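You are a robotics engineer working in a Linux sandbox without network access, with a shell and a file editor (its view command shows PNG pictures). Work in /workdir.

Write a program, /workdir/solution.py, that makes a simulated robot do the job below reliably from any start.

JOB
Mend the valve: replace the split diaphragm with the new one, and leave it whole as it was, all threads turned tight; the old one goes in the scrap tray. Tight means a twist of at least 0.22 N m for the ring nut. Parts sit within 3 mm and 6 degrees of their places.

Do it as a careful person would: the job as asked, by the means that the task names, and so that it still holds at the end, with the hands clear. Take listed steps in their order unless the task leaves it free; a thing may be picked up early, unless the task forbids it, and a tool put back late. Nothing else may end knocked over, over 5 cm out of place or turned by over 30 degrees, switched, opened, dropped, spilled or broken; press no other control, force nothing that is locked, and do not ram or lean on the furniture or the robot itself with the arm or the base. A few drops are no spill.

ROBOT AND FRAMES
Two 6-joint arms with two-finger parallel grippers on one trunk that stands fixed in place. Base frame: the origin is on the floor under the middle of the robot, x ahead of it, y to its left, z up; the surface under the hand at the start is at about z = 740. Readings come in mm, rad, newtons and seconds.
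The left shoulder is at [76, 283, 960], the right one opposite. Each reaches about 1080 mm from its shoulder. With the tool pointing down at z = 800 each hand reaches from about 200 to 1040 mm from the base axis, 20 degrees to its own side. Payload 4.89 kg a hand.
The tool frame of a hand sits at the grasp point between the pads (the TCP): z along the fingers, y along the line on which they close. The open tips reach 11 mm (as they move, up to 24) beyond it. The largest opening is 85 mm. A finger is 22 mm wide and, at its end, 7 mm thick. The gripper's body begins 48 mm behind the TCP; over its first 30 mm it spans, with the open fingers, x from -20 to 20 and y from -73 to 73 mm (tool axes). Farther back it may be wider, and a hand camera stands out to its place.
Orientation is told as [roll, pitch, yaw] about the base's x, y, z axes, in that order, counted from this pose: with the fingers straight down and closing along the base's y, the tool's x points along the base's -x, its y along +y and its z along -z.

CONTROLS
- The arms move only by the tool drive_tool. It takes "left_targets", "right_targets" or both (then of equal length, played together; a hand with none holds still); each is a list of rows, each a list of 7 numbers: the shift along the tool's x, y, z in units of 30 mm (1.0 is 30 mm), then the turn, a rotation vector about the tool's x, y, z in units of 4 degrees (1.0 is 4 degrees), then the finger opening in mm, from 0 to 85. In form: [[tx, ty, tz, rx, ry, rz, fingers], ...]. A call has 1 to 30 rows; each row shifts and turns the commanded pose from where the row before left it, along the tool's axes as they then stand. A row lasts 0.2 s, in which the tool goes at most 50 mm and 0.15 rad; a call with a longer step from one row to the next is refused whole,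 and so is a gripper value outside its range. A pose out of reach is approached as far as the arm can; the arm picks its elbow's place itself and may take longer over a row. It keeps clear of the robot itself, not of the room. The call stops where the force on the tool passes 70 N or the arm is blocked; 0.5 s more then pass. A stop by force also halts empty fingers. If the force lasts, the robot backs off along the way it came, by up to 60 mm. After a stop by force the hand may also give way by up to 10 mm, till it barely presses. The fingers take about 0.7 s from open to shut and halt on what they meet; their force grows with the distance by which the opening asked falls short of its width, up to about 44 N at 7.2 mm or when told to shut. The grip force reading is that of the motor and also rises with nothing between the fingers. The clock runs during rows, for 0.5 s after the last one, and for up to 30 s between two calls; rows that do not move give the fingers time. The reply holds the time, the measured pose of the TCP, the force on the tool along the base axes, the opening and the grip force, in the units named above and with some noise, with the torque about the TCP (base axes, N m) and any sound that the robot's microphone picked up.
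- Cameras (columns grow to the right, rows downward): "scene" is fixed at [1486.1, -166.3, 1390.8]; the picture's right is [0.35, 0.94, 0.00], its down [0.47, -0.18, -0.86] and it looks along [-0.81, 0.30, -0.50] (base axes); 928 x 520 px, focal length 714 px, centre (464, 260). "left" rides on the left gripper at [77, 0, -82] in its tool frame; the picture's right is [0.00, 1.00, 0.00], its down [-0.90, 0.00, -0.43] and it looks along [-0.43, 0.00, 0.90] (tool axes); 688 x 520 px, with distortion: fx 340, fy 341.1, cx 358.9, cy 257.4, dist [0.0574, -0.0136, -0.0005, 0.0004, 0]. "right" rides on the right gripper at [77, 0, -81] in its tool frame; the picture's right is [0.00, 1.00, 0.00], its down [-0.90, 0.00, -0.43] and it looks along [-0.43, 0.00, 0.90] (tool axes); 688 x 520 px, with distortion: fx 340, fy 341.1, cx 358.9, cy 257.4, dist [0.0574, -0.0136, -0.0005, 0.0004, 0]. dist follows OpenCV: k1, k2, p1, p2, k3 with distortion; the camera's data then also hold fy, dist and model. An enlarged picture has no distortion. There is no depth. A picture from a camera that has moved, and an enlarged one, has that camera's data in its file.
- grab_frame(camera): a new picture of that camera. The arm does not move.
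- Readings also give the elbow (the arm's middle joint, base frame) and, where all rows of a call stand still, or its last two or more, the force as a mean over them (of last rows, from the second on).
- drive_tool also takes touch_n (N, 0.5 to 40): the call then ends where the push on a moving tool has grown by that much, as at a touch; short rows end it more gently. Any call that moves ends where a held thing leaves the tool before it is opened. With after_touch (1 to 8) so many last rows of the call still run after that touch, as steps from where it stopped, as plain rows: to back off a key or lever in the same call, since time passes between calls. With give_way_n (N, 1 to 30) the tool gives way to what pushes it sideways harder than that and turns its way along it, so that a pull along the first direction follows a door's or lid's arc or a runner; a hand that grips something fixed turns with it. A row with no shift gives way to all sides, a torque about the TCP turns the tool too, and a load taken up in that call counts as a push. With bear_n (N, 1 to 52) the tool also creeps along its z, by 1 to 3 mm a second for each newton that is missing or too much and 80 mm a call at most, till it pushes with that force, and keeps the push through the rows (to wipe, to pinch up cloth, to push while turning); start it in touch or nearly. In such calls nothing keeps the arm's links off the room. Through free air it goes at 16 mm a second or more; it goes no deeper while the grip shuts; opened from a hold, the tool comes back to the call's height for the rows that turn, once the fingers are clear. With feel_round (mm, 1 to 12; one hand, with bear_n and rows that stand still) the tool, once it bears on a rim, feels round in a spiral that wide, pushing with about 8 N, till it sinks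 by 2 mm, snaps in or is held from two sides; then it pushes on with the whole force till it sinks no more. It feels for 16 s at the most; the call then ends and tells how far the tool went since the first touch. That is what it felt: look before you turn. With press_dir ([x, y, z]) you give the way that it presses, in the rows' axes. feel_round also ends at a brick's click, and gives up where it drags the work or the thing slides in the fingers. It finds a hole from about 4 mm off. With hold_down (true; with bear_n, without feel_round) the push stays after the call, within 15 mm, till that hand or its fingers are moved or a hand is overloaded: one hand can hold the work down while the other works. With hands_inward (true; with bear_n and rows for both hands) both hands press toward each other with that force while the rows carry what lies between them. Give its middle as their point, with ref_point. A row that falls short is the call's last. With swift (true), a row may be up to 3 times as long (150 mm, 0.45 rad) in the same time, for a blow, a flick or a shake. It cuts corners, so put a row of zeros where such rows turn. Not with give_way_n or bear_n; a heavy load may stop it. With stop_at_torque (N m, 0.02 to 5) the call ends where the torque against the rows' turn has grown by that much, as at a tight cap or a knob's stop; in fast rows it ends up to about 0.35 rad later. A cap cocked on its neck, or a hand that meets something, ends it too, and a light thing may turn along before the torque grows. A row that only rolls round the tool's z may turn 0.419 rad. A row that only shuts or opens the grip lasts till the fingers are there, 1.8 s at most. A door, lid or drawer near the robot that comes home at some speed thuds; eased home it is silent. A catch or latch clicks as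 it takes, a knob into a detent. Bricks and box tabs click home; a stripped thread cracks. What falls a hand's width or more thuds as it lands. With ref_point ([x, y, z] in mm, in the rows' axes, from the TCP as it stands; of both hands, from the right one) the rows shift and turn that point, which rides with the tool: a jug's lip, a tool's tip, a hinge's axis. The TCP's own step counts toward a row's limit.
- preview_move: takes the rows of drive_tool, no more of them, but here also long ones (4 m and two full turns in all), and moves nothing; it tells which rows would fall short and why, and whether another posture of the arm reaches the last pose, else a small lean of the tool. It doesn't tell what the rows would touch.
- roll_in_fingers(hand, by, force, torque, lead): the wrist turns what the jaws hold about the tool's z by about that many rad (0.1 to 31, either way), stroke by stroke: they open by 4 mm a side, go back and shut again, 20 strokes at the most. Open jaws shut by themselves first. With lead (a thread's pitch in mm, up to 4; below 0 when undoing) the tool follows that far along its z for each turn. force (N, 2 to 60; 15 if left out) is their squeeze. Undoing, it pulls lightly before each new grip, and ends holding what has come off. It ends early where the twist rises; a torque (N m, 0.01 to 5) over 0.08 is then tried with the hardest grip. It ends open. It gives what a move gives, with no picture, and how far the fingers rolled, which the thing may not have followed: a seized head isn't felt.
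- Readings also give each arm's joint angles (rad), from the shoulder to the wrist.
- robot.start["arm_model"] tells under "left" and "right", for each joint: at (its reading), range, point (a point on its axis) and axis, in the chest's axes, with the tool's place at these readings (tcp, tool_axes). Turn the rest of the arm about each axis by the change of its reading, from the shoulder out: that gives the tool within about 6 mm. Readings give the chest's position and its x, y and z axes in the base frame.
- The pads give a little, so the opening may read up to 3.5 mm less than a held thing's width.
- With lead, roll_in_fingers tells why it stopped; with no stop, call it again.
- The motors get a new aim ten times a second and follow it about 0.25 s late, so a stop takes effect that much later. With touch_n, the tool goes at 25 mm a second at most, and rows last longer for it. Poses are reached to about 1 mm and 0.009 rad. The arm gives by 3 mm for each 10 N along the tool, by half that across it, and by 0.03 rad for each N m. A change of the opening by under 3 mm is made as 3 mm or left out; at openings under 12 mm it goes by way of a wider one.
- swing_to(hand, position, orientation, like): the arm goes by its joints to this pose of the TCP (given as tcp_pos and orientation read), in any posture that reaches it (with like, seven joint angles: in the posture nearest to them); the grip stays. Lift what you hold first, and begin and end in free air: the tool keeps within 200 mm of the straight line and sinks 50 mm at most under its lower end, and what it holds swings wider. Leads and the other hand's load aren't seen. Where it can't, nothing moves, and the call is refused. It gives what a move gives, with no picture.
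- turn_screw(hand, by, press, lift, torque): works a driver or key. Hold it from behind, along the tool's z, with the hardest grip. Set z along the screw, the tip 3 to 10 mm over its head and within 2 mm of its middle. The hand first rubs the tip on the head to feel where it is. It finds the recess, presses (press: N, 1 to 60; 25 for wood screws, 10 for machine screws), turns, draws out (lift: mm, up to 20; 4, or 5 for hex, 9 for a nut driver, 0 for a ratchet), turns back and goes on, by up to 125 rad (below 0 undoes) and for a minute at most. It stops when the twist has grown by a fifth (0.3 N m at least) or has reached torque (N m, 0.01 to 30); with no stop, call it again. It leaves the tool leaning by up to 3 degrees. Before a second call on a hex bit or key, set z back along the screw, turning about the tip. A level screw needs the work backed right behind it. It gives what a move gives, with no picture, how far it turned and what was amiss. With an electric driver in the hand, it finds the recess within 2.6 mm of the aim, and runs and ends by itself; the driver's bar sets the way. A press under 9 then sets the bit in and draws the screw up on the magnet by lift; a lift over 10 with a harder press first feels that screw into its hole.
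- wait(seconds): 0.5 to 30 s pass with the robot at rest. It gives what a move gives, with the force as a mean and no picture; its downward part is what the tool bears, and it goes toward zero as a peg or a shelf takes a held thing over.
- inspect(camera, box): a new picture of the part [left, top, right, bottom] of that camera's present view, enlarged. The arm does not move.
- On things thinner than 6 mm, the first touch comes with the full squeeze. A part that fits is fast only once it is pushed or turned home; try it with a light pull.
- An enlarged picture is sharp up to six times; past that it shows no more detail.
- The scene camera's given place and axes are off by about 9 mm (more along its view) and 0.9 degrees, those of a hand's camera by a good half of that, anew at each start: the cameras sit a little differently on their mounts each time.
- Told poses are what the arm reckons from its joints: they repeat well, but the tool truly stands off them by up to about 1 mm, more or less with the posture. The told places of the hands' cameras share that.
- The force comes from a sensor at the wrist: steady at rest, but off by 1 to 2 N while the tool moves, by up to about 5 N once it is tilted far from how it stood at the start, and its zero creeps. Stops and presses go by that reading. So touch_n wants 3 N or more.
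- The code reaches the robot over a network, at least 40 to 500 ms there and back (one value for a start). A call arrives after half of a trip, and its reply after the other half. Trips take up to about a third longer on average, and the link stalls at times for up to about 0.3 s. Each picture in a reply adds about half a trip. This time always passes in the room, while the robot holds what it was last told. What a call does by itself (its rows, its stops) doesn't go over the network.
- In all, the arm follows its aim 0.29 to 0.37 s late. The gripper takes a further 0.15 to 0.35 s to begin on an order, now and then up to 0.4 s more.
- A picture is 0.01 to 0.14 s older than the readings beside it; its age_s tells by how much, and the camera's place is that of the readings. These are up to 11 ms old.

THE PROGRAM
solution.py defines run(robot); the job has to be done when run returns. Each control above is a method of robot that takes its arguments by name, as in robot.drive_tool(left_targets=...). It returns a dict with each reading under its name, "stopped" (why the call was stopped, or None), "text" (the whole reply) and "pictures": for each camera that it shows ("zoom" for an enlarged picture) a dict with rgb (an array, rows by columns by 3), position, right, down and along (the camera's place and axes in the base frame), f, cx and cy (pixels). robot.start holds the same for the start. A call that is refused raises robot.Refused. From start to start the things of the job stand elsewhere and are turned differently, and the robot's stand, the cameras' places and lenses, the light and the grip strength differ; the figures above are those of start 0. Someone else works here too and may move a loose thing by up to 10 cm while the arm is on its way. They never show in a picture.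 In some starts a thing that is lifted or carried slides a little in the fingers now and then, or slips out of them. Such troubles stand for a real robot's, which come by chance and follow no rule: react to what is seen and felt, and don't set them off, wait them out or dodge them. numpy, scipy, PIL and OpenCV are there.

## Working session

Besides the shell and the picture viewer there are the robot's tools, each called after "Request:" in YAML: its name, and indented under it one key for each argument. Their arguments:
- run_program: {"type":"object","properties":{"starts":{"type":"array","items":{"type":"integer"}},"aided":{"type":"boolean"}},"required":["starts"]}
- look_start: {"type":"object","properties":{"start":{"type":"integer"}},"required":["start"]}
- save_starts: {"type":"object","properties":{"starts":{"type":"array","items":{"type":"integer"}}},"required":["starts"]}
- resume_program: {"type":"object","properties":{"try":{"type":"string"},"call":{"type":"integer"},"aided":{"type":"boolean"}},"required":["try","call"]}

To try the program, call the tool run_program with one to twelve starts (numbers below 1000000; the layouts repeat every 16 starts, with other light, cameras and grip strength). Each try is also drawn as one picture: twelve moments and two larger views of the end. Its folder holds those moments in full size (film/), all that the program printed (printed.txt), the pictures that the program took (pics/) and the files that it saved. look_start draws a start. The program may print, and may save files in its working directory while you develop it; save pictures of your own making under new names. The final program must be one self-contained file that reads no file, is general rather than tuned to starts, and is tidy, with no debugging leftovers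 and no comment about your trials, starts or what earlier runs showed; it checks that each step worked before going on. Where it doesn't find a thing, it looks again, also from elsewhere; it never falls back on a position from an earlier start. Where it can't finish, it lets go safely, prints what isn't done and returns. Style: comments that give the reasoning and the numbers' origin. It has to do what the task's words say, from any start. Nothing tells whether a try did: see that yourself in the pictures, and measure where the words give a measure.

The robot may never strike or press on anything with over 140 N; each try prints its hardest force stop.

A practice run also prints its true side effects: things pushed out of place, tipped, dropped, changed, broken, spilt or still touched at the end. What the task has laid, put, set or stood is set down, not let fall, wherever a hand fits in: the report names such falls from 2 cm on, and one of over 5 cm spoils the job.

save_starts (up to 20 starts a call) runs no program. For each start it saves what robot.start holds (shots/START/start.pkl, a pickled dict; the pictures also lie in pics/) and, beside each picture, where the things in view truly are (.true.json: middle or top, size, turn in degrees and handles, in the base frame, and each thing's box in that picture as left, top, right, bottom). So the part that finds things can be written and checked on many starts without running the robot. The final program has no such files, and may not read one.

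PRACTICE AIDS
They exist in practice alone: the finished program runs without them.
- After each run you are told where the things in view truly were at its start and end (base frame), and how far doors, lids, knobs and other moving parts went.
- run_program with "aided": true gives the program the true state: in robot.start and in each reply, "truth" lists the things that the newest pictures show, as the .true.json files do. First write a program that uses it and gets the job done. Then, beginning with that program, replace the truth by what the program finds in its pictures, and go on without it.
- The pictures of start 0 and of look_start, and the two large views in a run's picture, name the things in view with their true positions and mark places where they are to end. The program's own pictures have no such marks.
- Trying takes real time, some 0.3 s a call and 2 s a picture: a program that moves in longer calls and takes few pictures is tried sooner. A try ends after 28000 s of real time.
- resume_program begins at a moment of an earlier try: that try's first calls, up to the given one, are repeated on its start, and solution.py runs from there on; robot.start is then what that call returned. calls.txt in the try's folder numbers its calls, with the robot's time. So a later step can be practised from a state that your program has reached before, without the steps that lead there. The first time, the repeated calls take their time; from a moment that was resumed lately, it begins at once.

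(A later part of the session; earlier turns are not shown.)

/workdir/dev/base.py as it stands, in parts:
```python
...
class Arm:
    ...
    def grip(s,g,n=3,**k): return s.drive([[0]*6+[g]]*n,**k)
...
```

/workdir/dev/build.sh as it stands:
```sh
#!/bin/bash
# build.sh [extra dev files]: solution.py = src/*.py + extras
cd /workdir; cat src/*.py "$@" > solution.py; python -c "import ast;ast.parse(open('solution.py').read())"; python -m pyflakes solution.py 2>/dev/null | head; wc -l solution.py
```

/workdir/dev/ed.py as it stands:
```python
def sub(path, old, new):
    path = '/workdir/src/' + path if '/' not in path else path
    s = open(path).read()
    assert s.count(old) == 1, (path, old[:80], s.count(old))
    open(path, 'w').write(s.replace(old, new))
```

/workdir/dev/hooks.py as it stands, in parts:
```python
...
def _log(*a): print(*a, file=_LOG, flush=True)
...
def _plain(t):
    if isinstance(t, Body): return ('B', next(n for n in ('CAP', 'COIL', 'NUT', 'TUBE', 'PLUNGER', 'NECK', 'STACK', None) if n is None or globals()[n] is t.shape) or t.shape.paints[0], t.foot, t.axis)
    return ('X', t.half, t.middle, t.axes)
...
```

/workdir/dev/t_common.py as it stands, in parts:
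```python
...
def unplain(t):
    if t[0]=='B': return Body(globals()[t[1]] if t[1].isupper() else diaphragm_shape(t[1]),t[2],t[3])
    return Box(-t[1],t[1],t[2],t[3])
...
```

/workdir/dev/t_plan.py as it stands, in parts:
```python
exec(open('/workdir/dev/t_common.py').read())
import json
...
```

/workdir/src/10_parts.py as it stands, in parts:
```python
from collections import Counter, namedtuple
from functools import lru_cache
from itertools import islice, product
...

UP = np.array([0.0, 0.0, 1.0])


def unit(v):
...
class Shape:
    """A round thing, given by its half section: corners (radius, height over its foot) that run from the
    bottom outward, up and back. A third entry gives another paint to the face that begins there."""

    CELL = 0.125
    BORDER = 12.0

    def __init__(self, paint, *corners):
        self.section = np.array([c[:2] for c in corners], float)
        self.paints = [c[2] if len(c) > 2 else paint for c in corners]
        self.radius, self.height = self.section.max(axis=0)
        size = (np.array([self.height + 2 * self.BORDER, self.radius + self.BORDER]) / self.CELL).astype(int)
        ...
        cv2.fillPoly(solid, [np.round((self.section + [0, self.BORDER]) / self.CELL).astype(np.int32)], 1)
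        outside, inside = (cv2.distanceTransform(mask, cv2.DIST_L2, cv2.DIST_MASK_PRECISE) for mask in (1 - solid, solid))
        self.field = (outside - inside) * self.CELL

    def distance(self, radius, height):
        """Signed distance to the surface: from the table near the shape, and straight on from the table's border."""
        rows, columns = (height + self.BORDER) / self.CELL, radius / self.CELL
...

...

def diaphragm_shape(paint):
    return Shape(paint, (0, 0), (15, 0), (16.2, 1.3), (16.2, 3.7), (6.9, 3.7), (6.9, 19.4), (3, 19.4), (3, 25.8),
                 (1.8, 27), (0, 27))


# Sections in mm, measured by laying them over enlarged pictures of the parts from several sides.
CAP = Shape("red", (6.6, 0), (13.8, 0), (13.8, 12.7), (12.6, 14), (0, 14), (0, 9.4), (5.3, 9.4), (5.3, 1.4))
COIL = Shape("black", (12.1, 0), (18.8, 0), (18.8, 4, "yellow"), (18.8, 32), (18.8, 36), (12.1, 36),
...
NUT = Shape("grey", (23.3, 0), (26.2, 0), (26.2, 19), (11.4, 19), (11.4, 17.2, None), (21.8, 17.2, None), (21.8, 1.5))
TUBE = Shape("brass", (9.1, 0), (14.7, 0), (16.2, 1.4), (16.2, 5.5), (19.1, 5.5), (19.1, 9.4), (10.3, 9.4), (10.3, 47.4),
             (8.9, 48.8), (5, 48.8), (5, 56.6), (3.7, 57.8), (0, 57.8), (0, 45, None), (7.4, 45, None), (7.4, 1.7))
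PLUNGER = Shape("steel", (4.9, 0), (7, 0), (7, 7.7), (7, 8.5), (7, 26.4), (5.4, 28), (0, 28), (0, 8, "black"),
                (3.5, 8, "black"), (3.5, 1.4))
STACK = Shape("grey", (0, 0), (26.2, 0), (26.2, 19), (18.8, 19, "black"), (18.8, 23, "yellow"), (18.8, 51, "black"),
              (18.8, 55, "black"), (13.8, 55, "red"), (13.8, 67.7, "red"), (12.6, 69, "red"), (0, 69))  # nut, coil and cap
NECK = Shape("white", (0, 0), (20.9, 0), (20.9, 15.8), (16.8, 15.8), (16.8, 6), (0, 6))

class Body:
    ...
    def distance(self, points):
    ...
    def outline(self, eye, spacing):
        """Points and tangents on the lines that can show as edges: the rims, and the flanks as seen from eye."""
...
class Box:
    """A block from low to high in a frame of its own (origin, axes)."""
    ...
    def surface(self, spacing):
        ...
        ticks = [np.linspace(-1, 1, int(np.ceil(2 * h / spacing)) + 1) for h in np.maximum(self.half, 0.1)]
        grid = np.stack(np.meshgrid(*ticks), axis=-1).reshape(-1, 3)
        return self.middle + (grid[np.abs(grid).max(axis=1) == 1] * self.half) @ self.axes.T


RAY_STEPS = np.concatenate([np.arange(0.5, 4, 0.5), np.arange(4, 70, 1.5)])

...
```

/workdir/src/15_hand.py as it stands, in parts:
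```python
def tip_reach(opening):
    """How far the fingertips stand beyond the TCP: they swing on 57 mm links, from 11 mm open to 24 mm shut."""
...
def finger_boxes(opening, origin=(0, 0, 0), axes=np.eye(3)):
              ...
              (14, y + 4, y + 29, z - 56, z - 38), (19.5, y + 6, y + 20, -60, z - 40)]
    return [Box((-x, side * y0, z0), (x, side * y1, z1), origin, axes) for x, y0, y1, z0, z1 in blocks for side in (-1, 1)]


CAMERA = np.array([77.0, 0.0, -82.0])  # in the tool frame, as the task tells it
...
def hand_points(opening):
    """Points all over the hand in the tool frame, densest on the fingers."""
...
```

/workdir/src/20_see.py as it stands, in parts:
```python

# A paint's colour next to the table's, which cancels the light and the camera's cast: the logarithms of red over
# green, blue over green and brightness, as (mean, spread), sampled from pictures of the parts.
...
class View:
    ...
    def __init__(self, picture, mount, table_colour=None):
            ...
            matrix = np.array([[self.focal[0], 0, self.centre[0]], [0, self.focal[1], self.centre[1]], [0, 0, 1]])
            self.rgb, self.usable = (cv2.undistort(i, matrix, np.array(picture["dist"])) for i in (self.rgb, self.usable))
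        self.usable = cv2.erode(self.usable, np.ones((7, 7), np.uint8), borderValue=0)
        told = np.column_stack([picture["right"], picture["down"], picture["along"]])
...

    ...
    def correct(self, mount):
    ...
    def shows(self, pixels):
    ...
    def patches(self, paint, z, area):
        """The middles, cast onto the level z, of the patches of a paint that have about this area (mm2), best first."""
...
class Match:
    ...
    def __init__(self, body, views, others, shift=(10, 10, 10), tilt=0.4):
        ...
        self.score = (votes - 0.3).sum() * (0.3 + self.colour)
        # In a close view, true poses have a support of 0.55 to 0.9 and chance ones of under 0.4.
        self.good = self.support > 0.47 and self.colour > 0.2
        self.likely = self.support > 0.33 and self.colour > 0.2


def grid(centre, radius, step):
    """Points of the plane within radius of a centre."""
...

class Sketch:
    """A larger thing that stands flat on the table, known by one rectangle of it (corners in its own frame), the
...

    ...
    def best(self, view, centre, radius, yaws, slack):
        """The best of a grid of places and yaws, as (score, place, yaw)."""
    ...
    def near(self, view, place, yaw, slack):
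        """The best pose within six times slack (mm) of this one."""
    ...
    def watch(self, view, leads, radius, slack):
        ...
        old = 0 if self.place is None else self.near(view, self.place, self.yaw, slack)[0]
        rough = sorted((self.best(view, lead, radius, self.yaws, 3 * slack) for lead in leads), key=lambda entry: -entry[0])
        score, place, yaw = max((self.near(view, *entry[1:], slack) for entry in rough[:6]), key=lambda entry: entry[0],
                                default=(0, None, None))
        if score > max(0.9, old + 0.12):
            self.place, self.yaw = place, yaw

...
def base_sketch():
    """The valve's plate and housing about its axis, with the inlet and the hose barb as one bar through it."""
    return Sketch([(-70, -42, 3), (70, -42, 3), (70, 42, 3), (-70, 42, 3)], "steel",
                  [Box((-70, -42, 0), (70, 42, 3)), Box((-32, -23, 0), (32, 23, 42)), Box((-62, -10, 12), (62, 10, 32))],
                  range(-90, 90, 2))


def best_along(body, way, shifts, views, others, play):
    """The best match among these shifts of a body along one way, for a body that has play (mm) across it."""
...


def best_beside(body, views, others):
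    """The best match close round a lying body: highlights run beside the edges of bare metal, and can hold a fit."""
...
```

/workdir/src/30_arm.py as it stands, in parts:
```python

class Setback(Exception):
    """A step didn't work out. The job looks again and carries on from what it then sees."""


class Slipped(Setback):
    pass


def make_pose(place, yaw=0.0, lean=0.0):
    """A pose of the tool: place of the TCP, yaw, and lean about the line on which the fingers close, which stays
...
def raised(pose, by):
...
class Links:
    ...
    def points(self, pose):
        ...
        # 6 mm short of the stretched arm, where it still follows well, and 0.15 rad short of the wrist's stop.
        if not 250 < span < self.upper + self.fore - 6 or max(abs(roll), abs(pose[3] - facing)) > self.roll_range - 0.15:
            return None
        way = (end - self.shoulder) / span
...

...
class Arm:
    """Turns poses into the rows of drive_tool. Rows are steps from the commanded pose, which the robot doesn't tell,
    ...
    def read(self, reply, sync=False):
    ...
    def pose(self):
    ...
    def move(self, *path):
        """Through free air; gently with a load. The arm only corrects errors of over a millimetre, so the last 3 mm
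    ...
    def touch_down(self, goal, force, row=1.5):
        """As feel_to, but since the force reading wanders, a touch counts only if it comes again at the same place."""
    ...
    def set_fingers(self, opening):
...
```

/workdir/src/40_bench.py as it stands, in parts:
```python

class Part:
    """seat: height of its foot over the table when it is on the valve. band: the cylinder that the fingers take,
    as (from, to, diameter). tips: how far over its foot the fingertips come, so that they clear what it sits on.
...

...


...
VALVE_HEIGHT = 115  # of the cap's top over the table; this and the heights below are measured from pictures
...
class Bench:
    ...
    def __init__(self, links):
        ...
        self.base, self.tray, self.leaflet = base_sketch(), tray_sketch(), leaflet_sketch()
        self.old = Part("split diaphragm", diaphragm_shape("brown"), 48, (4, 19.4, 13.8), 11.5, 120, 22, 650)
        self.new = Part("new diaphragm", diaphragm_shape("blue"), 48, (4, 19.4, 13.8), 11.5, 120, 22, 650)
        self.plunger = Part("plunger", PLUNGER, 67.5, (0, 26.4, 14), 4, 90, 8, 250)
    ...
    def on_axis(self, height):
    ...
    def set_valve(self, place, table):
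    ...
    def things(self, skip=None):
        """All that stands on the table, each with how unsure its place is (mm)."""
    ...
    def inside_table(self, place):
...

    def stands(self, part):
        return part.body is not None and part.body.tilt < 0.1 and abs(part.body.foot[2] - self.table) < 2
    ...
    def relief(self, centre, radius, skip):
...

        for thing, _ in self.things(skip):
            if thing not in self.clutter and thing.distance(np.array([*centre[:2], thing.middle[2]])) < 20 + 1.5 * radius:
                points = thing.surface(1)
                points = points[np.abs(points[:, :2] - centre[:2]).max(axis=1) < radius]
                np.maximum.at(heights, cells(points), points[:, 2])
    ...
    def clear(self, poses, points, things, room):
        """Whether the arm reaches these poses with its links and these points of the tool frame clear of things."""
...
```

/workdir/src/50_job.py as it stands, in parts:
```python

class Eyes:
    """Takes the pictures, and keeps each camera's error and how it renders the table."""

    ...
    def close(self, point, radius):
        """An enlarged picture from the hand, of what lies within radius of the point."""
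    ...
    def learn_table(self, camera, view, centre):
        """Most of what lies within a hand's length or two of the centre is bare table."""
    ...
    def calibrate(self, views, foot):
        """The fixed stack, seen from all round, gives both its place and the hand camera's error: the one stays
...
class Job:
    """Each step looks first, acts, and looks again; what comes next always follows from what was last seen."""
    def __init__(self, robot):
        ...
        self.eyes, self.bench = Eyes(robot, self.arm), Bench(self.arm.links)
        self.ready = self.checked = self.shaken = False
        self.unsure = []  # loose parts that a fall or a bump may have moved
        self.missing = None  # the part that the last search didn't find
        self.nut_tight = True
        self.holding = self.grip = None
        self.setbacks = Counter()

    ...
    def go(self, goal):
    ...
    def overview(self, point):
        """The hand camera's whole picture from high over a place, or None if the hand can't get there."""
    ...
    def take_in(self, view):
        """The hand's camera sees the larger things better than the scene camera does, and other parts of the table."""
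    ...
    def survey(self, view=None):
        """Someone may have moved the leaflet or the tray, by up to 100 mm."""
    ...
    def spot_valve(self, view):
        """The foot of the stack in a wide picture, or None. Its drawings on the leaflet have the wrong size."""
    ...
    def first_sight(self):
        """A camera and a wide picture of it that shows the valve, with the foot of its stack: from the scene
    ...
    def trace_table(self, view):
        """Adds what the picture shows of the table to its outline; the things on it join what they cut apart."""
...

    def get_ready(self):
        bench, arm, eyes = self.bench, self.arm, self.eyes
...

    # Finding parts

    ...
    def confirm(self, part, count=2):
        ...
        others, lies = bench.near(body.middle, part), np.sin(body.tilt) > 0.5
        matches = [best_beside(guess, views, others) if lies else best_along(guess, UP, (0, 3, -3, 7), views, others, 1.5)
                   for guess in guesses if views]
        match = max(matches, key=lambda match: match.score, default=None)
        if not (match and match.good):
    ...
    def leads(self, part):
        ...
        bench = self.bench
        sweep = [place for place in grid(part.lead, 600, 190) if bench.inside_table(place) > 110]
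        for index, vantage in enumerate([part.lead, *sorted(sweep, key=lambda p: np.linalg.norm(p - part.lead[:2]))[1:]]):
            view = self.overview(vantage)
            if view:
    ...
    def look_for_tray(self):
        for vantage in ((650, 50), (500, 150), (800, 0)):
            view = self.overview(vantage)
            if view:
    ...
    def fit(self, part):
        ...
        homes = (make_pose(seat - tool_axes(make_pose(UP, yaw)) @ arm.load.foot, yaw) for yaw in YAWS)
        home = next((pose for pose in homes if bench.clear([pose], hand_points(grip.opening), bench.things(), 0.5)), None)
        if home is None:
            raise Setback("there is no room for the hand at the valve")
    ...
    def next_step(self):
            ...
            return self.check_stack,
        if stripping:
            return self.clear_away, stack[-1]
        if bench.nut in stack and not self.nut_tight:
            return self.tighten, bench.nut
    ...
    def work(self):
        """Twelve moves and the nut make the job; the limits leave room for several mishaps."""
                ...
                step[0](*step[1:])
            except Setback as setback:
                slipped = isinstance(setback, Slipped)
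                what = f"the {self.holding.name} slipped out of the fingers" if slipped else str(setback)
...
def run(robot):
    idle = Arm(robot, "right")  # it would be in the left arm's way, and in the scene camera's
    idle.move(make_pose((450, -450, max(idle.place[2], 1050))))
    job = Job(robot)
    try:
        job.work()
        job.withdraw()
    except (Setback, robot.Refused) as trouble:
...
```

```bash
cd /workdir && python - <<'E'
exec(open('/workdir/dev/ed.py').read())
sub('10_parts.py','''from collections import Counter, namedtuple
''','''"""Mends a solenoid valve: strips it, lays the split diaphragm in the scrap tray, and builds the valve up again in the
order that its leaflet shows: new diaphragm, plunger, guide tube, ring nut, coil, cap.

All these parts are round, so each is known by its half section, and is found by laying that over the edges and
colours in enlarged pictures from the hand. The job keeps a model of the whole bench and always takes the step that
follows from it. A part that falls or is moved therefore needs no plan of its own: it is looked for, stood up if need
be, and the work goes on.

Lengths are in mm, angles in rad and places in the base frame, unless a comment says otherwise.
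"""

from collections import Counter, namedtuple
''')
sub('10_parts.py','''UP = np.array([0.0, 0.0, 1.0])
''','''# ---------- Shapes: the parts and the hand ----------

UP = np.array([0.0, 0.0, 1.0])
''')
sub('10_parts.py','''    CELL = 0.125
    BORDER = 12.0
''','''    CELL = 0.125  # of the grid of distances that is worked out once for each shape
    BORDER = 12.0  # how far that grid reaches beyond the shape
''')
sub('10_parts.py','''        outside, inside = (cv2.distanceTransform(mask, cv2.DIST_L2, cv2.DIST_MASK_PRECISE) for mask in (1 - solid, solid))
''','''        outside, inside = (cv2.distanceTransform(m, cv2.DIST_L2, cv2.DIST_MASK_PRECISE) for m in (1 - solid, solid))
''')
sub('10_parts.py','''from the table near the shape, and straight on from the table's border."""''','''from the grid near the shape, and straight on from the grid's border."""''')
sub('10_parts.py','''TUBE = Shape("brass", (9.1, 0), (14.7, 0), (16.2, 1.4), (16.2, 5.5), (19.1, 5.5), (19.1, 9.4), (10.3, 9.4), (10.3, 47.4),
             (8.9, 48.8), (5, 48.8), (5, 56.6), (3.7, 57.8), (0, 57.8), (0, 45, None), (7.4, 45, None), (7.4, 1.7))
''','''TUBE = Shape("brass", (9.1, 0), (14.7, 0), (16.2, 1.4), (16.2, 5.5), (19.1, 5.5), (19.1, 9.4), (10.3, 9.4),
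             (10.3, 47.4), (8.9, 48.8), (5, 48.8), (5, 56.6), (3.7, 57.8), (0, 57.8), (0, 45, None), (7.4, 45, None),
             (7.4, 1.7))
''')
sub('10_parts.py','''STACK = Shape("grey", (0, 0), (26.2, 0), (26.2, 19), (18.8, 19, "black"), (18.8, 23, "yellow"), (18.8, 51, "black"),
              (18.8, 55, "black"), (13.8, 55, "red"), (13.8, 67.7, "red"), (12.6, 69, "red"), (0, 69))  # nut, coil and cap
NECK =''','''# Nut, coil and cap together, as they show on the whole valve; and the housing's threaded neck.
STACK = Shape("grey", (0, 0), (26.2, 0), (26.2, 19), (18.8, 19, "black"), (18.8, 23, "yellow"), (18.8, 51, "black"),
              (18.8, 55, "black"), (13.8, 55, "red"), (13.8, 67.7, "red"), (12.6, 69, "red"), (0, 69))
NECK =''')
sub('10_parts.py','''def diaphragm_shape(paint):
    return Shape(paint, (0, 0), (15, 0), (16.2, 1.3), (16.2, 3.7), (6.9, 3.7), (6.9, 19.4), (3, 19.4), (3, 25.8),
                 (1.8, 27), (0, 27))


# Sections in mm, measured by laying them over enlarged pictures of the parts from several sides.
''','''# The sections are measured from enlarged pictures of the parts. Faces deep inside a part have no paint to go by.
DIAPHRAGM = (0, 0), (15, 0), (16.2, 1.3), (16.2, 3.7), (6.9, 3.7), (6.9, 19.4), (3, 19.4), (3, 25.8), (1.8, 27), (0, 27)
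OLD_DIAPHRAGM, NEW_DIAPHRAGM = Shape("brown", *DIAPHRAGM), Shape("blue", *DIAPHRAGM)
''')
sub('40_bench.py','diaphragm_shape("brown")','OLD_DIAPHRAGM')
sub('40_bench.py','diaphragm_shape("blue")','NEW_DIAPHRAGM')
sub('10_parts.py','''        grid = np.stack(np.meshgrid(*ticks), axis=-1).reshape(-1, 3)
        return self.middle + (grid[np.abs(grid).max(axis=1) == 1] * self.half) @ self.axes.T
''','''        lattice = np.stack(np.meshgrid(*ticks), axis=-1).reshape(-1, 3)
        return self.middle + (lattice[np.abs(lattice).max(axis=1) == 1] * self.half) @ self.axes.T
''')
sub('10_parts.py','''RAY_STEPS = np.concatenate(''','''# Fine at first, for thin lips and walls, and on to beyond the length of the longest part.
RAY_STEPS = np.concatenate(''')
sub('15_hand.py','''    return [Box((-x, side * y0, z0), (x, side * y1, z1), origin, axes) for x, y0, y1, z0, z1 in blocks for side in (-1, 1)]
''','''    return [Box((-x, side * y0, z0), (x, side * y1, z1), origin, axes)
            for x, y0, y1, z0, z1 in blocks for side in (-1, 1)]
''')
sub('20_see.py','''# A paint's colour next to''','''# ---------- Seeing ----------

# A paint's colour next to''')
sub('20_see.py','''            self.rgb, self.usable = (cv2.undistort(i, matrix, np.array(picture["dist"])) for i in (self.rgb, self.usable))
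''','''            lens = matrix, np.array(picture["dist"])
            self.rgb, self.usable = cv2.undistort(self.rgb, *lens), cv2.undistort(self.usable, *lens)
''')
sub('20_see.py','''        # In a close view, true poses have a support of 0.55 to 0.9 and chance ones of under 0.4.
''','''        # In a close view a true pose shows well over half of its edges, and a chance one about a third.
''')
sub('20_see.py','''        rough = sorted((self.best(view, lead, radius, self.yaws, 3 * slack) for lead in leads), key=lambda entry: -entry[0])
        score, place, yaw = max((self.near(view, *entry[1:], slack) for entry in rough[:6]), key=lambda entry: entry[0],
                                default=(0, None, None))
''','''        rough = [self.best(view, lead, radius, self.yaws, 3 * slack) for lead in leads]
        fine = [self.near(view, *entry[1:], slack) for entry in sorted(rough, key=lambda entry: -entry[0])[:6]]
        score, place, yaw = max(fine, key=lambda entry: entry[0], default=(0, None, None))
''')
sub('20_see.py','''    return Sketch([(-70, -42, 3), (70, -42, 3), (70, 42, 3), (-70, 42, 3)], "steel",
                  [Box((-70, -42, 0), (70, 42, 3)), Box((-32, -23, 0), (32, 23, 42)), Box((-62, -10, 12), (62, 10, 32))],
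                  range(-90, 90, 2))
''','''    boxes = [Box((-70, -42, 0), (70, 42, 3)), Box((-32, -23, 0), (32, 23, 42)), Box((-62, -10, 12), (62, 10, 32))]
    return Sketch([(-70, -42, 3), (70, -42, 3), (70, 42, 3), (-70, 42, 3)], "steel", boxes, range(-90, 90, 2))
''')
# best_along / best_beside belong beside best_match
s=open('src/20_see.py').read()
a=s.index('def best_along('); tail=s[a:]; s=s[:a].rstrip('\n')+'\n'
b=s.index('class Sketch:'); s=s[:b]+tail+'\n\n'+s[b:]
open('src/20_see.py','w').write(s)
sub('30_arm.py','''class Setback(Exception):''','''# ---------- Moving the arm ----------

class Setback(Exception):''')
sub('30_arm.py','''class Slipped(Setback):
    pass
''','''class Slipped(Setback):
    """The held part has left the fingers."""
''')
sub('30_arm.py','''        if not 250 < span < self.upper + self.fore - 6 or max(abs(roll), abs(pose[3] - facing)) > self.roll_range - 0.15:
''','''        rolled = max(abs(roll), abs(pose[3] - facing))
        if not 250 < span < self.upper + self.fore - 6 or rolled > self.roll_range - 0.15:
''')
sub('40_bench.py','''class Part:
''','''# ---------- Planning on the bench ----------

class Part:
''')
sub('40_bench.py','''        for thing, _ in self.things(skip):
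            if thing not in self.clutter and thing.distance(np.array([*centre[:2], thing.middle[2]])) < 20 + 1.5 * radius:
''','''        for thing, _ in self.things(skip):
            gap = thing.distance(np.array([*centre[:2], thing.middle[2]]))
            if thing not in self.clutter and gap < 20 + 1.5 * radius:
''')
sub('40_bench.py','''    def stands(self, part):''','''    def vantages(self, start):
        """Places to look down on the table from: the start, and then others ever farther off. They are 190 mm apart,
        half of what the hand's camera takes in, so that what one view hides behind something the next one shows."""
        places = [place for place in grid(start, 600, 190) if self.inside_table(place) > 110]
        return [start, *sorted(places, key=lambda place: np.linalg.norm(place - start[:2]))[1:]]

    def stands(self, part):''')
sub('50_job.py','''class Eyes:
''','''# ---------- The job ----------

class Eyes:
''')
sub('50_job.py','''        sweep = [place for place in grid(part.lead, 600, 190) if bench.inside_table(place) > 110]
        for index, vantage in enumerate([part.lead, *sorted(sweep, key=lambda p: np.linalg.norm(p - part.lead[:2]))[1:]]):
''','''        for index, vantage in enumerate(bench.vantages(part.lead)):
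''')
sub('50_job.py','''        for vantage in ((650, 50), (500, 150), (800, 0)):
''','''        """Where the scene camera doesn't show the tray, the hand's camera goes over the table."""
        for vantage in self.bench.vantages(self.bench.base.place):
''')
sub('50_job.py','''        matches = [best_beside(guess, views, others) if lies else best_along(guess, UP, (0, 3, -3, 7), views, others, 1.5)
                   for guess in guesses if views]
''','''        rises = 0, 3, -3, 7  # it may have caught on a rim, or be the nut on top of its thread
        matches = [best_beside(guess, views, others) if lies else best_along(guess, UP, rises, views, others, 1.5)
                   for guess in guesses if views]
''')
sub('50_job.py','''        home = next((pose for pose in homes if bench.clear([pose], hand_points(grip.opening), bench.things(), 0.5)), None)
''','''        hand = hand_points(grip.opening)
        home = next((pose for pose in homes if bench.clear([pose], hand, bench.things(), 0.5)), None)
''')
s=open('src/50_job.py').read()
a=s.index('    def get_ready(self):'); b=s.index('    # Finding parts')
s=s[:a]+'''    def measure_valve(self, foot):
        """Finds the valve's axis to a few tenths of a millimetre, and with it the hand camera's error."""
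        bench, arm, eyes = self.bench, self.arm, self.eyes

        # Turns of the wrist fix the camera sideways; a higher, oblique view fixes its depth and its tilt.
        bench.set_valve(foot, bench.table)
        views, cap_top = [], bench.on_axis(VALVE_HEIGHT)
        stations = ((-45, -20, 95), 0), ((0, 0, 45), -90), ((0, 0, 45), 150), ((0, 0, 45), 75), ((0, 0, 40), 0)
        for offset, yaw in stations:
            self.go(make_pose(cap_top + offset, np.radians(yaw)))
            views.append(eyes.close(bench.on_axis(85), 52))
        foot = eyes.calibrate(views, foot)

        # The shut fingertips feel the cap's top, which gives every height; the pictures alone can't.
        arm.set_fingers(0)
        arm.move(make_pose((*foot[:2], cap_top[2] + tip_reach(0) + 12)))
        touched = arm.touch_down(raised(arm.pose, -26), 3, row=1)
        table = arm.place[2] - tip_reach(0) - VALVE_HEIGHT
        arm.move(raised(arm.pose, 25))
        if not touched:
            raise Setback("the fingers didn't find the valve's cap")
        bench.set_valve(eyes.calibrate(views, np.array([*foot[:2], table + bench.nut.seat])), table)

    def get_ready(self):
        """From afar to near: the valve, and then all that stands round it."""
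        bench, eyes, side = self.bench, self.eyes, self.arm.side
        camera, view, foot = self.first_sight()
        bench.set_valve(foot, bench.table)
        self.survey(view)
        above = self.overview(foot - [40, 0, 0])
        if above is None:
            raise Setback("the hand can't get over the valve")
        eyes.learn_table(side, above, bench.base.place - [0, 100, 0])
        foot = self.spot_valve(above)
        if foot is None:
            raise Setback("the hand's camera doesn't show the valve")
        self.measure_valve(foot)

        # The scene camera is turned till it shows the valve where it is now known to be. The first picture, in
        # which the arm hid least, then gives the table, the leaflet and the tray anew.
        seen, known = self.spot_valve(view), bench.on_axis(bench.nut.seat)
        if camera == "scene" and seen is not None:
            eyes.mounts[camera][3:] += np.cross(*(unit((place - view.eye) @ view.axes) for place in (seen, known)))
        view.correct(eyes.mounts[camera])
        above.correct(eyes.mounts[side])
        bench.leaflet.place = bench.tray.place = None
        self.survey(view)
        self.trace_table(view)
        bench.wall = bench.outline[..., 1].max()
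        bench.base.yaw = bench.base.best(above, bench.base.place, 1, bench.base.yaws, 2)[2]
        self.take_in(above)
        blue = [p for p in view.patches("blue", bench.table + 10, bench.new.area) if bench.inside_table(p) > 15]
        bench.new.lead = blue[0] if blue else bench.base.place
        self.ready = True

'''+s[b:]
open('src/50_job.py','w').write(s)
sub('50_job.py','''        self.ready = self.checked = self.shaken = False
''','''        self.ready = self.checked = False  # whether the first survey and the last look are done
        self.shaken = False  # whether a falling part may have hit the valve
''')
sub('50_job.py','''        self.nut_tight = True
        self.holding = self.grip = None
''','''        self.nut_tight = True
        self.holding = self.grip = None  # the part in the fingers, and how they have it
''')
sub('50_job.py','''            except Setback as setback:
                slipped =''','''            except (Setback, self.robot.Refused) as setback:
                slipped =''')
sub('50_job.py','''    idle = Arm(robot, "right")  # it would be in the left arm's way, and in the scene camera's
    idle.move(make_pose((450, -450, max(idle.place[2], 1050))))
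    job = Job(robot)
    try:
        job.work()
''','''    job, idle = Job(robot), Arm(robot, "right")
    try:
        idle.move(make_pose((450, -450, max(idle.place[2], 1050))))  # out of the left arm's way and the camera's view
        job.work()
''')
sub('dev/hooks.py' and '/workdir/dev/hooks.py',"('CAP', 'COIL', 'NUT',","('OLD_DIAPHRAGM', 'NEW_DIAPHRAGM', 'CAP', 'COIL', 'NUT',")
sub('/workdir/dev/t_common.py',"diaphragm_shape(t[1])","Shape(t[1],*DIAPHRAGM)")
E
dev/build.sh; python dev/lint.py; sed -n '/^class Job/,$p' solution.py | sed -n '1,75p'
```

```text
1709 solution.py
unused: []
class Job:
    """Each step looks first, acts, and looks again; what comes next always follows from what was last seen."""

    def __init__(self, robot):
        self.robot, self.arm = robot, Arm(robot, "left")  # the valve stands beyond the right arm's reach
        self.eyes, self.bench = Eyes(robot, self.arm), Bench(self.arm.links)
        self.ready = self.checked = False  # whether the first survey and the last look are done
        self.shaken = False  # whether a falling part may have hit the valve
        self.unsure = []  # loose parts that a fall or a bump may have moved
        self.missing = None  # the part that the last search didn't find
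        self.nut_tight = True
        self.holding = self.grip = None  # the part in the fingers, and how they have it
        self.setbacks = Counter()

    # Moving and looking

    def go(self, goal):
        self.arm.move(*self.bench.route(self.arm.pose, goal, round(self.arm.opening or self.arm.width), self.arm.load))

    def views_of(self, point, radius, count, skip=None):
        """Enlarged pictures of a place from up to count sides."""
        poses = self.bench.viewpoints(point, np.array([25, 45, 75, 110]) + radius, count, skip)
        if poses and self.arm.opening < 85:
            self.arm.set_fingers(85)
        views = []
        for pose in sorted(poses, key=lambda pose: abs(pose[3] - self.arm.pose[3])):
            self.go(pose)
            views.append(self.eyes.close(point, radius))
        return views

    def overview(self, point):
        """The hand camera's whole picture from high over a place, or None if the hand can't get there."""
        for pose in self.bench.viewpoints(np.array([*point[:2], self.bench.table + 120]), (130, 100, 70), 1, None):
            if self.arm.opening < 85:
                self.arm.set_fingers(85)
            self.go(pose)
            view = self.eyes.wide(self.arm.side)
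            if self.ready:
                self.take_in(view)
            return view
        return None

    def take_in(self, view):
        """The hand's camera sees the larger things better than the scene camera does, and other parts of the table."""
        self.bench.leaflet.sharpen(view)
        self.bench.tray.sharpen(view)
        self.trace_table(view)

    def survey(self, view=None):
        """Someone may have moved the leaflet or the tray, by up to 100 mm."""
        bench, view = self.bench, view or self.eyes.wide("scene")
        if bench.leaflet.place is None:
            bench.leaflet.watch(view, level_grid(bench.base.place + [0, 150, 0], 300, 100), 72, 3)
        else:
            bench.leaflet.watch(view, level_grid(bench.leaflet.place, 100, 100), 72, 3)
        red = view.patches("red", bench.table + 12, 8000)[:3]
        bench.tray.watch(view, [np.array([*place[:2], bench.table]) for place in red], 45, 2)

    # Getting ready

    def spot_valve(self, view):
        """The foot of the stack in a wide picture, or None. Its drawings on the leaflet have the wrong size."""
        foot = self.bench.table + self.bench.nut.seat
        guesses = [search(STACK, [view], grid(place, 30, 2.5), [UP], lambda p: np.full(p.shape[:-1], foot), 2.5, 1)[0]
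                   for place in view.patches("yellow", foot + 37, 700)[:6]]
        matches = [Match(guess, [view], (), (5, 5, 1), 0.01) for guess in guesses]
        best = max((match for match in matches if match.likely), key=lambda match: match.score, default=None)
        return best and np.array([*best.body.foot[:2], foot])

    def first_sight(self):
        """A camera and a wide picture of it that shows the valve, with the foot of its stack: from the scene
        camera, or else from the hand as it passes high over the table."""
        front = np.array([700, 80, self.bench.table])  # the middle of what the left hand reaches
        for camera, place in (("scene", None), ("scene", (480, 60)), ("left", (680, 60)), ("left", (640, 220))):
            if place:
```

```bash
cd /workdir && python - <<'E'
exec(open('/workdir/dev/ed.py').read())
sub('50_job.py','''        if stripping:
            return self.clear_away, stack[-1]
''','''        if stripping:  # nothing more comes off while something that is needed afterwards is missing
            return (self.find, self.missing) if self.missing else (self.clear_away, stack[-1])
''')
E
cat > dev/x_blind.py <<'E'


# practice only: the scene camera shows no valve (mode 0) or no tray (mode 1)
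_view = Eyes.view
def _blind(self, camera, picture):
    if camera == 'scene':
        rgb = picture['rgb'].copy(); r, g, b = np.moveaxis(rgb.astype(int), -1, 0)
        mode = int(abs(self.robot.start['left_tcp_pos'][0]) * 10) % 2
        mask = ((r > b + 40) & (g > b + 30)) if mode == 0 else (r > g + 30)
        mask = cv2.dilate(np.uint8(mask), np.ones((9, 9))) > 0
        rgb[mask] = np.median(rgb[300:400, 400:600].reshape(-1, 3), axis=0)
        picture = dict(picture, rgb=rgb)
        if _N[0] < 3: _log('blind mode', mode)
    return _view(self, camera, picture)
Eyes.view = _blind
E
dev/build.sh dev/hooks.py dev/x_blind.py
```

```text
1830 solution.py
```

Request:
run_program:
  starts: [65,67,69,72,73,75,77,79]
  aided: true

```text
start 65: the program ran to its end; ended at 1237 s after 440 calls; force stops 0; side effects: none; picture: runs/030_start65/film.png
truly, at the start (base frame, mm): new diaphragm middle [774.0, 30.0, 754.0], turned 36.0 degrees; solenoid coil middle [900.0, 130.0, 823.0], turned 0.0 degrees; ring nut middle [900.0, 130.0, 795.0], turned 0.0 degrees; retaining cap middle [900.0, 130.0, 848.0], turned 0.0 degrees; scrap tray top [671.0, 138.0, 744.0], turned -31.0 degrees; leaflet middle [778.0, 407.0, 873.0], turned 3.0 degrees
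truly, at the end (base frame, mm): new diaphragm middle [900.0, 130.0, 801.0], turned 36.0 degrees; plunger middle [900.0, 130.0, 822.0], turned 0.0 degrees; guide tube middle [900.0, 130.0, 821.0], turned -8.0 degrees; solenoid coil middle [900.0, 130.0, 823.0], turned 0.0 degrees; ring nut middle [900.0, 130.0, 795.0], turned 107.0 degrees; retaining cap middle [900.0, 130.0, 848.0], turned -1.0 degrees; split diaphragm middle [671.0, 138.0, 757.0], turned 0.0 degrees; scrap tray top [671.0, 137.0, 744.0], turned -31.0 degrees; scrap tray middle [671.0, 137.0, 751.0], turned -31.0 degrees; leaflet middle [778.0, 407.0, 873.0], turned 3.0 degrees
Setback: the guide tube slipped out of the fingers.
The valve is mended.

start 67: the program ran to its end; ended at 1139 s after 414 calls; force stops 0; side effects: none; picture: runs/030_start67/film.png
truly, at the start (base frame, mm): new diaphragm middle [643.0, 191.0, 754.0], turned 145.0 degrees; solenoid coil middle [850.0, 180.0, 823.0], turned 0.0 degrees; ring nut middle [850.0, 180.0, 795.0], turned 0.0 degrees; retaining cap middle [850.0, 180.0, 848.0], turned 0.0 degrees; scrap tray top [550.0, 74.0, 744.0], turned -35.0 degrees; leaflet middle [728.0, 418.0, 873.0], turned -2.0 degrees; scrap tray middle [550.0, 74.0, 751.0], turned -35.0 degrees
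truly, at the end (base frame, mm): new diaphragm middle [850.0, 179.0, 801.0], turned 145.0 degrees; solenoid coil middle [850.0, 179.0, 823.0], turned 0.0 degrees; ring nut middle [850.0, 180.0, 795.0], turned 104.0 degrees; retaining cap middle [850.0, 179.0, 848.0], turned 0.0 degrees; split diaphragm middle [549.0, 75.0, 757.0], turned 0.0 degrees; scrap tray top [550.0, 75.0, 744.0], turned -35.0 degrees; scrap tray middle [550.0, 75.0, 751.0], turned -35.0 degrees; leaflet middle [728.0, 418.0, 873.0], turned -2.0 degrees
Setback: the guide tube slipped out of the fingers.
The valve is mended.

start 69: the program ran to its end; ended at 1398 s after 441 calls; force stops 0; side effects: none; picture: runs/030_start69/film.png
truly, at the start (base frame, mm): new diaphragm middle [787.0, 41.0, 754.0], turned -38.0 degrees; solenoid coil middle [900.0, 130.0, 823.0], turned 0.0 degrees; ring nut middle [900.0, 130.0, 795.0], turned 0.0 degrees; retaining cap middle [900.0, 130.0, 848.0], turned 0.0 degrees; scrap tray top [646.0, 101.0, 744.0], turned 106.0 degrees; leaflet middle [916.0, 437.0, 873.0], turned 5.0 degrees
truly, at the end (base frame, mm): plunger middle [900.0, 129.0, 822.0], turned -1.0 degrees; guide tube middle [900.0, 129.0, 821.0], turned -1.0 degrees; solenoid coil middle [900.0, 129.0, 823.0], turned 0.0 degrees; ring nut middle [900.0, 130.0, 795.0], turned 133.0 degrees; retaining cap middle [900.0, 129.0, 848.0], turned 0.0 degrees; split diaphragm middle [647.0, 100.0, 757.0], turned 0.0 degrees; scrap tray top [646.0, 101.0, 744.0], turned 106.0 degrees; scrap tray middle [646.0, 101.0, 751.0], turned 106.0 degrees
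The valve is mended.

start 72: the program ran to its end; ended at 1342 s after 467 calls; force stops 0; side effects: none; picture: runs/030_start72/film.png
truly, at the start (base frame, mm): new diaphragm middle [750.0, 50.0, 754.0], turned 28.0 degrees; solenoid coil middle [850.0, 130.0, 823.0], turned 0.0 degrees; ring nut middle [850.0, 130.0, 795.0], turned 0.0 degrees; retaining cap middle [850.0, 130.0, 848.0], turned 0.0 degrees; scrap tray top [573.0, -41.0, 744.0], turned 27.0 degrees; leaflet middle [881.0, 328.0, 873.0], turned 7.0 degrees; scrap tray middle [573.0, -41.0, 751.0], turned 27.0 degrees
truly, at the end (base frame, mm): new diaphragm middle [851.0, 130.0, 801.0], turned 26.0 degrees; plunger middle [850.0, 130.0, 822.0], turned 43.0 degrees; guide tube middle [850.0, 130.0, 821.0], turned 1.0 degrees; solenoid coil middle [850.0, 131.0, 823.0], turned 1.0 degrees; ring nut middle [850.0, 130.0, 795.0], turned 104.0 degrees; retaining cap middle [850.0, 130.0, 848.0], turned 0.0 degrees; split diaphragm middle [574.0, -38.0, 757.0], turned -1.0 degrees; scrap tray top [573.0, -41.0, 744.0], turned 27.0 degrees; scrap tray middle [573.0, -41.0, 751.0], turned 27.0 degrees; leaflet middle [881.0, 328.0, 873.0], turned 7.0 degrees
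Setback: the plunger slipped out of the fingers.
The valve is mended.

start 73: the program ran to its end; ended at 1182 s after 417 calls; force stops 0; side effects: none; picture: runs/030_start73/film.png
truly, at the start (base frame, mm): new diaphragm middle [649.0, 71.0, 754.0], turned -127.0 degrees; solenoid coil middle [850.0, 180.0, 823.0], turned 0.0 degrees; ring nut middle [850.0, 180.0, 795.0], turned 0.0 degrees; retaining cap middle [850.0, 180.0, 848.0], turned 0.0 degrees; scrap tray top [542.0, 165.0, 744.0], turned -1.0 degrees; scrap tray middle [542.0, 165.0, 751.0], turned -1.0 degrees
truly, at the end (base frame, mm): new diaphragm middle [850.0, 179.0, 801.0], turned -127.0 degrees; plunger middle [850.0, 179.0, 822.0], turned 0.0 degrees; guide tube middle [850.0, 180.0, 821.0], turned 0.0 degrees; solenoid coil middle [850.0, 179.0, 823.0], turned 0.0 degrees; ring nut middle [850.0, 180.0, 795.0], turned 108.0 degrees; retaining cap middle [850.0, 180.0, 848.0], turned 0.0 degrees; split diaphragm middle [541.0, 166.0, 757.0], turned 0.0 degrees; scrap tray top [542.0, 165.0, 744.0], turned -1.0 degrees; scrap tray middle [542.0, 165.0, 751.0], turned -1.0 degrees; leaflet middle [878.0, 406.0, 873.0], turned 17.0 degrees
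The valve is mended.

start 75: the program ran to its end; ended at 1393 s after 479 calls; force stops 0; side effects: none; picture: runs/030_start75/film.png
truly, at the start (base frame, mm): new diaphragm middle [800.0, -6.0, 754.0], turned -92.0 degrees; solenoid coil middle [900.0, 130.0, 823.0], turned 0.0 degrees; ring nut middle [900.0, 130.0, 795.0], turned 0.0 degrees; retaining cap middle [900.0, 130.0, 848.0], turned 0.0 degrees; scrap tray top [608.0, 153.0, 744.0], turned -27.0 degrees; leaflet middle [794.0, 409.0, 873.0], turned 4.0 degrees; scrap tray middle [608.0, 153.0, 751.0], turned -27.0 degrees
truly, at the end (base frame, mm): new diaphragm middle [900.0, 129.0, 801.0], turned -92.0 degrees; plunger middle [900.0, 129.0, 822.0], turned 0.0 degrees; guide tube middle [900.0, 129.0, 821.0], turned -1.0 degrees; solenoid coil middle [900.0, 129.0, 823.0], turned 130.0 degrees; ring nut middle [900.0, 130.0, 795.0], turned 113.0 degrees; retaining cap middle [900.0, 129.0, 848.0], turned 0.0 degrees; split diaphragm middle [608.0, 153.0, 757.0], turned 0.0 degrees; scrap tray top [608.0, 154.0, 744.0], turned -27.0 degrees; scrap tray middle [608.0, 154.0, 751.0], turned -27.0 degrees; leaflet middle [794.0, 409.0, 873.0], turned 4.0 degrees
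Setback: the coil slipped out of the fingers.
The valve is mended.

start 77: the program ran to its end; ended at 1154 s after 396 calls; force stops 0; side effects: none; picture: runs/030_start77/film.png
truly, at the start (base frame, mm): new diaphragm middle [935.0, 167.0, 754.0], turned 136.0 degrees; solenoid coil middle [900.0, 230.0, 823.0], turned 0.0 degrees; ring nut middle [900.0, 230.0, 795.0], turned 0.0 degrees; retaining cap middle [900.0, 230.0, 848.0], turned 0.0 degrees; scrap tray top [818.0, 64.0, 744.0], turned 157.0 degrees; leaflet middle [760.0, 403.0, 873.0], turned 5.0 degrees; scrap tray middle [818.0, 64.0, 751.0], turned 157.0 degrees
truly, at the end (base frame, mm): new diaphragm middle [901.0, 230.0, 801.0], turned 136.0 degrees; guide tube middle [900.0, 230.0, 821.0], turned 0.0 degrees; solenoid coil middle [900.0, 230.0, 823.0], turned 0.0 degrees; ring nut middle [900.0, 230.0, 795.0], turned 107.0 degrees; retaining cap middle [900.0, 230.0, 848.0], turned 0.0 degrees; split diaphragm middle [818.0, 65.0, 757.0], turned 0.0 degrees; scrap tray top [818.0, 63.0, 744.0], turned 157.0 degrees; scrap tray middle [818.0, 63.0, 751.0], turned 157.0 degrees; leaflet middle [760.0, 403.0, 873.0], turned 5.0 degrees
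The valve is mended.

start 79: the program ran to its end; ended at 1113 s after 395 calls; force stops 0; side effects: none; picture: runs/030_start79/film.png
truly, at the start (base frame, mm): new diaphragm middle [741.0, 90.0, 754.0], turned -31.0 degrees; solenoid coil middle [850.0, 180.0, 823.0], turned 0.0 degrees; ring nut middle [850.0, 180.0, 795.0], turned 0.0 degrees; retaining cap middle [850.0, 180.0, 848.0], turned 0.0 degrees; scrap tray top [601.0, 69.0, 744.0], turned -109.0 degrees; scrap tray middle [601.0, 69.0, 751.0], turned -109.0 degrees
truly, at the end (base frame, mm): new diaphragm middle [850.0, 180.0, 801.0], turned -31.0 degrees; guide tube middle [850.0, 180.0, 821.0], turned -1.0 degrees; solenoid coil middle [851.0, 181.0, 823.0], turned 0.0 degrees; ring nut middle [850.0, 180.0, 795.0], turned 106.0 degrees; retaining cap middle [850.0, 180.0, 848.0], turned 0.0 degrees; split diaphragm middle [594.0, 86.0, 757.0], turned 0.0 degrees; scrap tray top [601.0, 69.0, 744.0], turned -109.0 degrees; scrap tray middle [601.0, 69.0, 751.0], turned -109.0 degrees
The valve is mended.
```

```bash
cd /workdir && ls && cat dev/build.sh && wc -l src/*.py
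```

```text
dev
my
pics
runs
shots
solution.py
src
start0
#!/bin/bash
# build.sh [extra dev files]: solution.py = src/*.py + extras
cd /workdir; cat src/*.py "$@" > solution.py; python -c "import ast;ast.parse(open('solution.py').read())"; python -m pyflakes solution.py 2>/dev/null | head; wc -l solution.py
  181 src/10_parts.py
   26 src/15_hand.py
  380 src/20_see.py
  189 src/30_arm.py
  303 src/40_bench.py
  630 src/50_job.py
 1709 total
```

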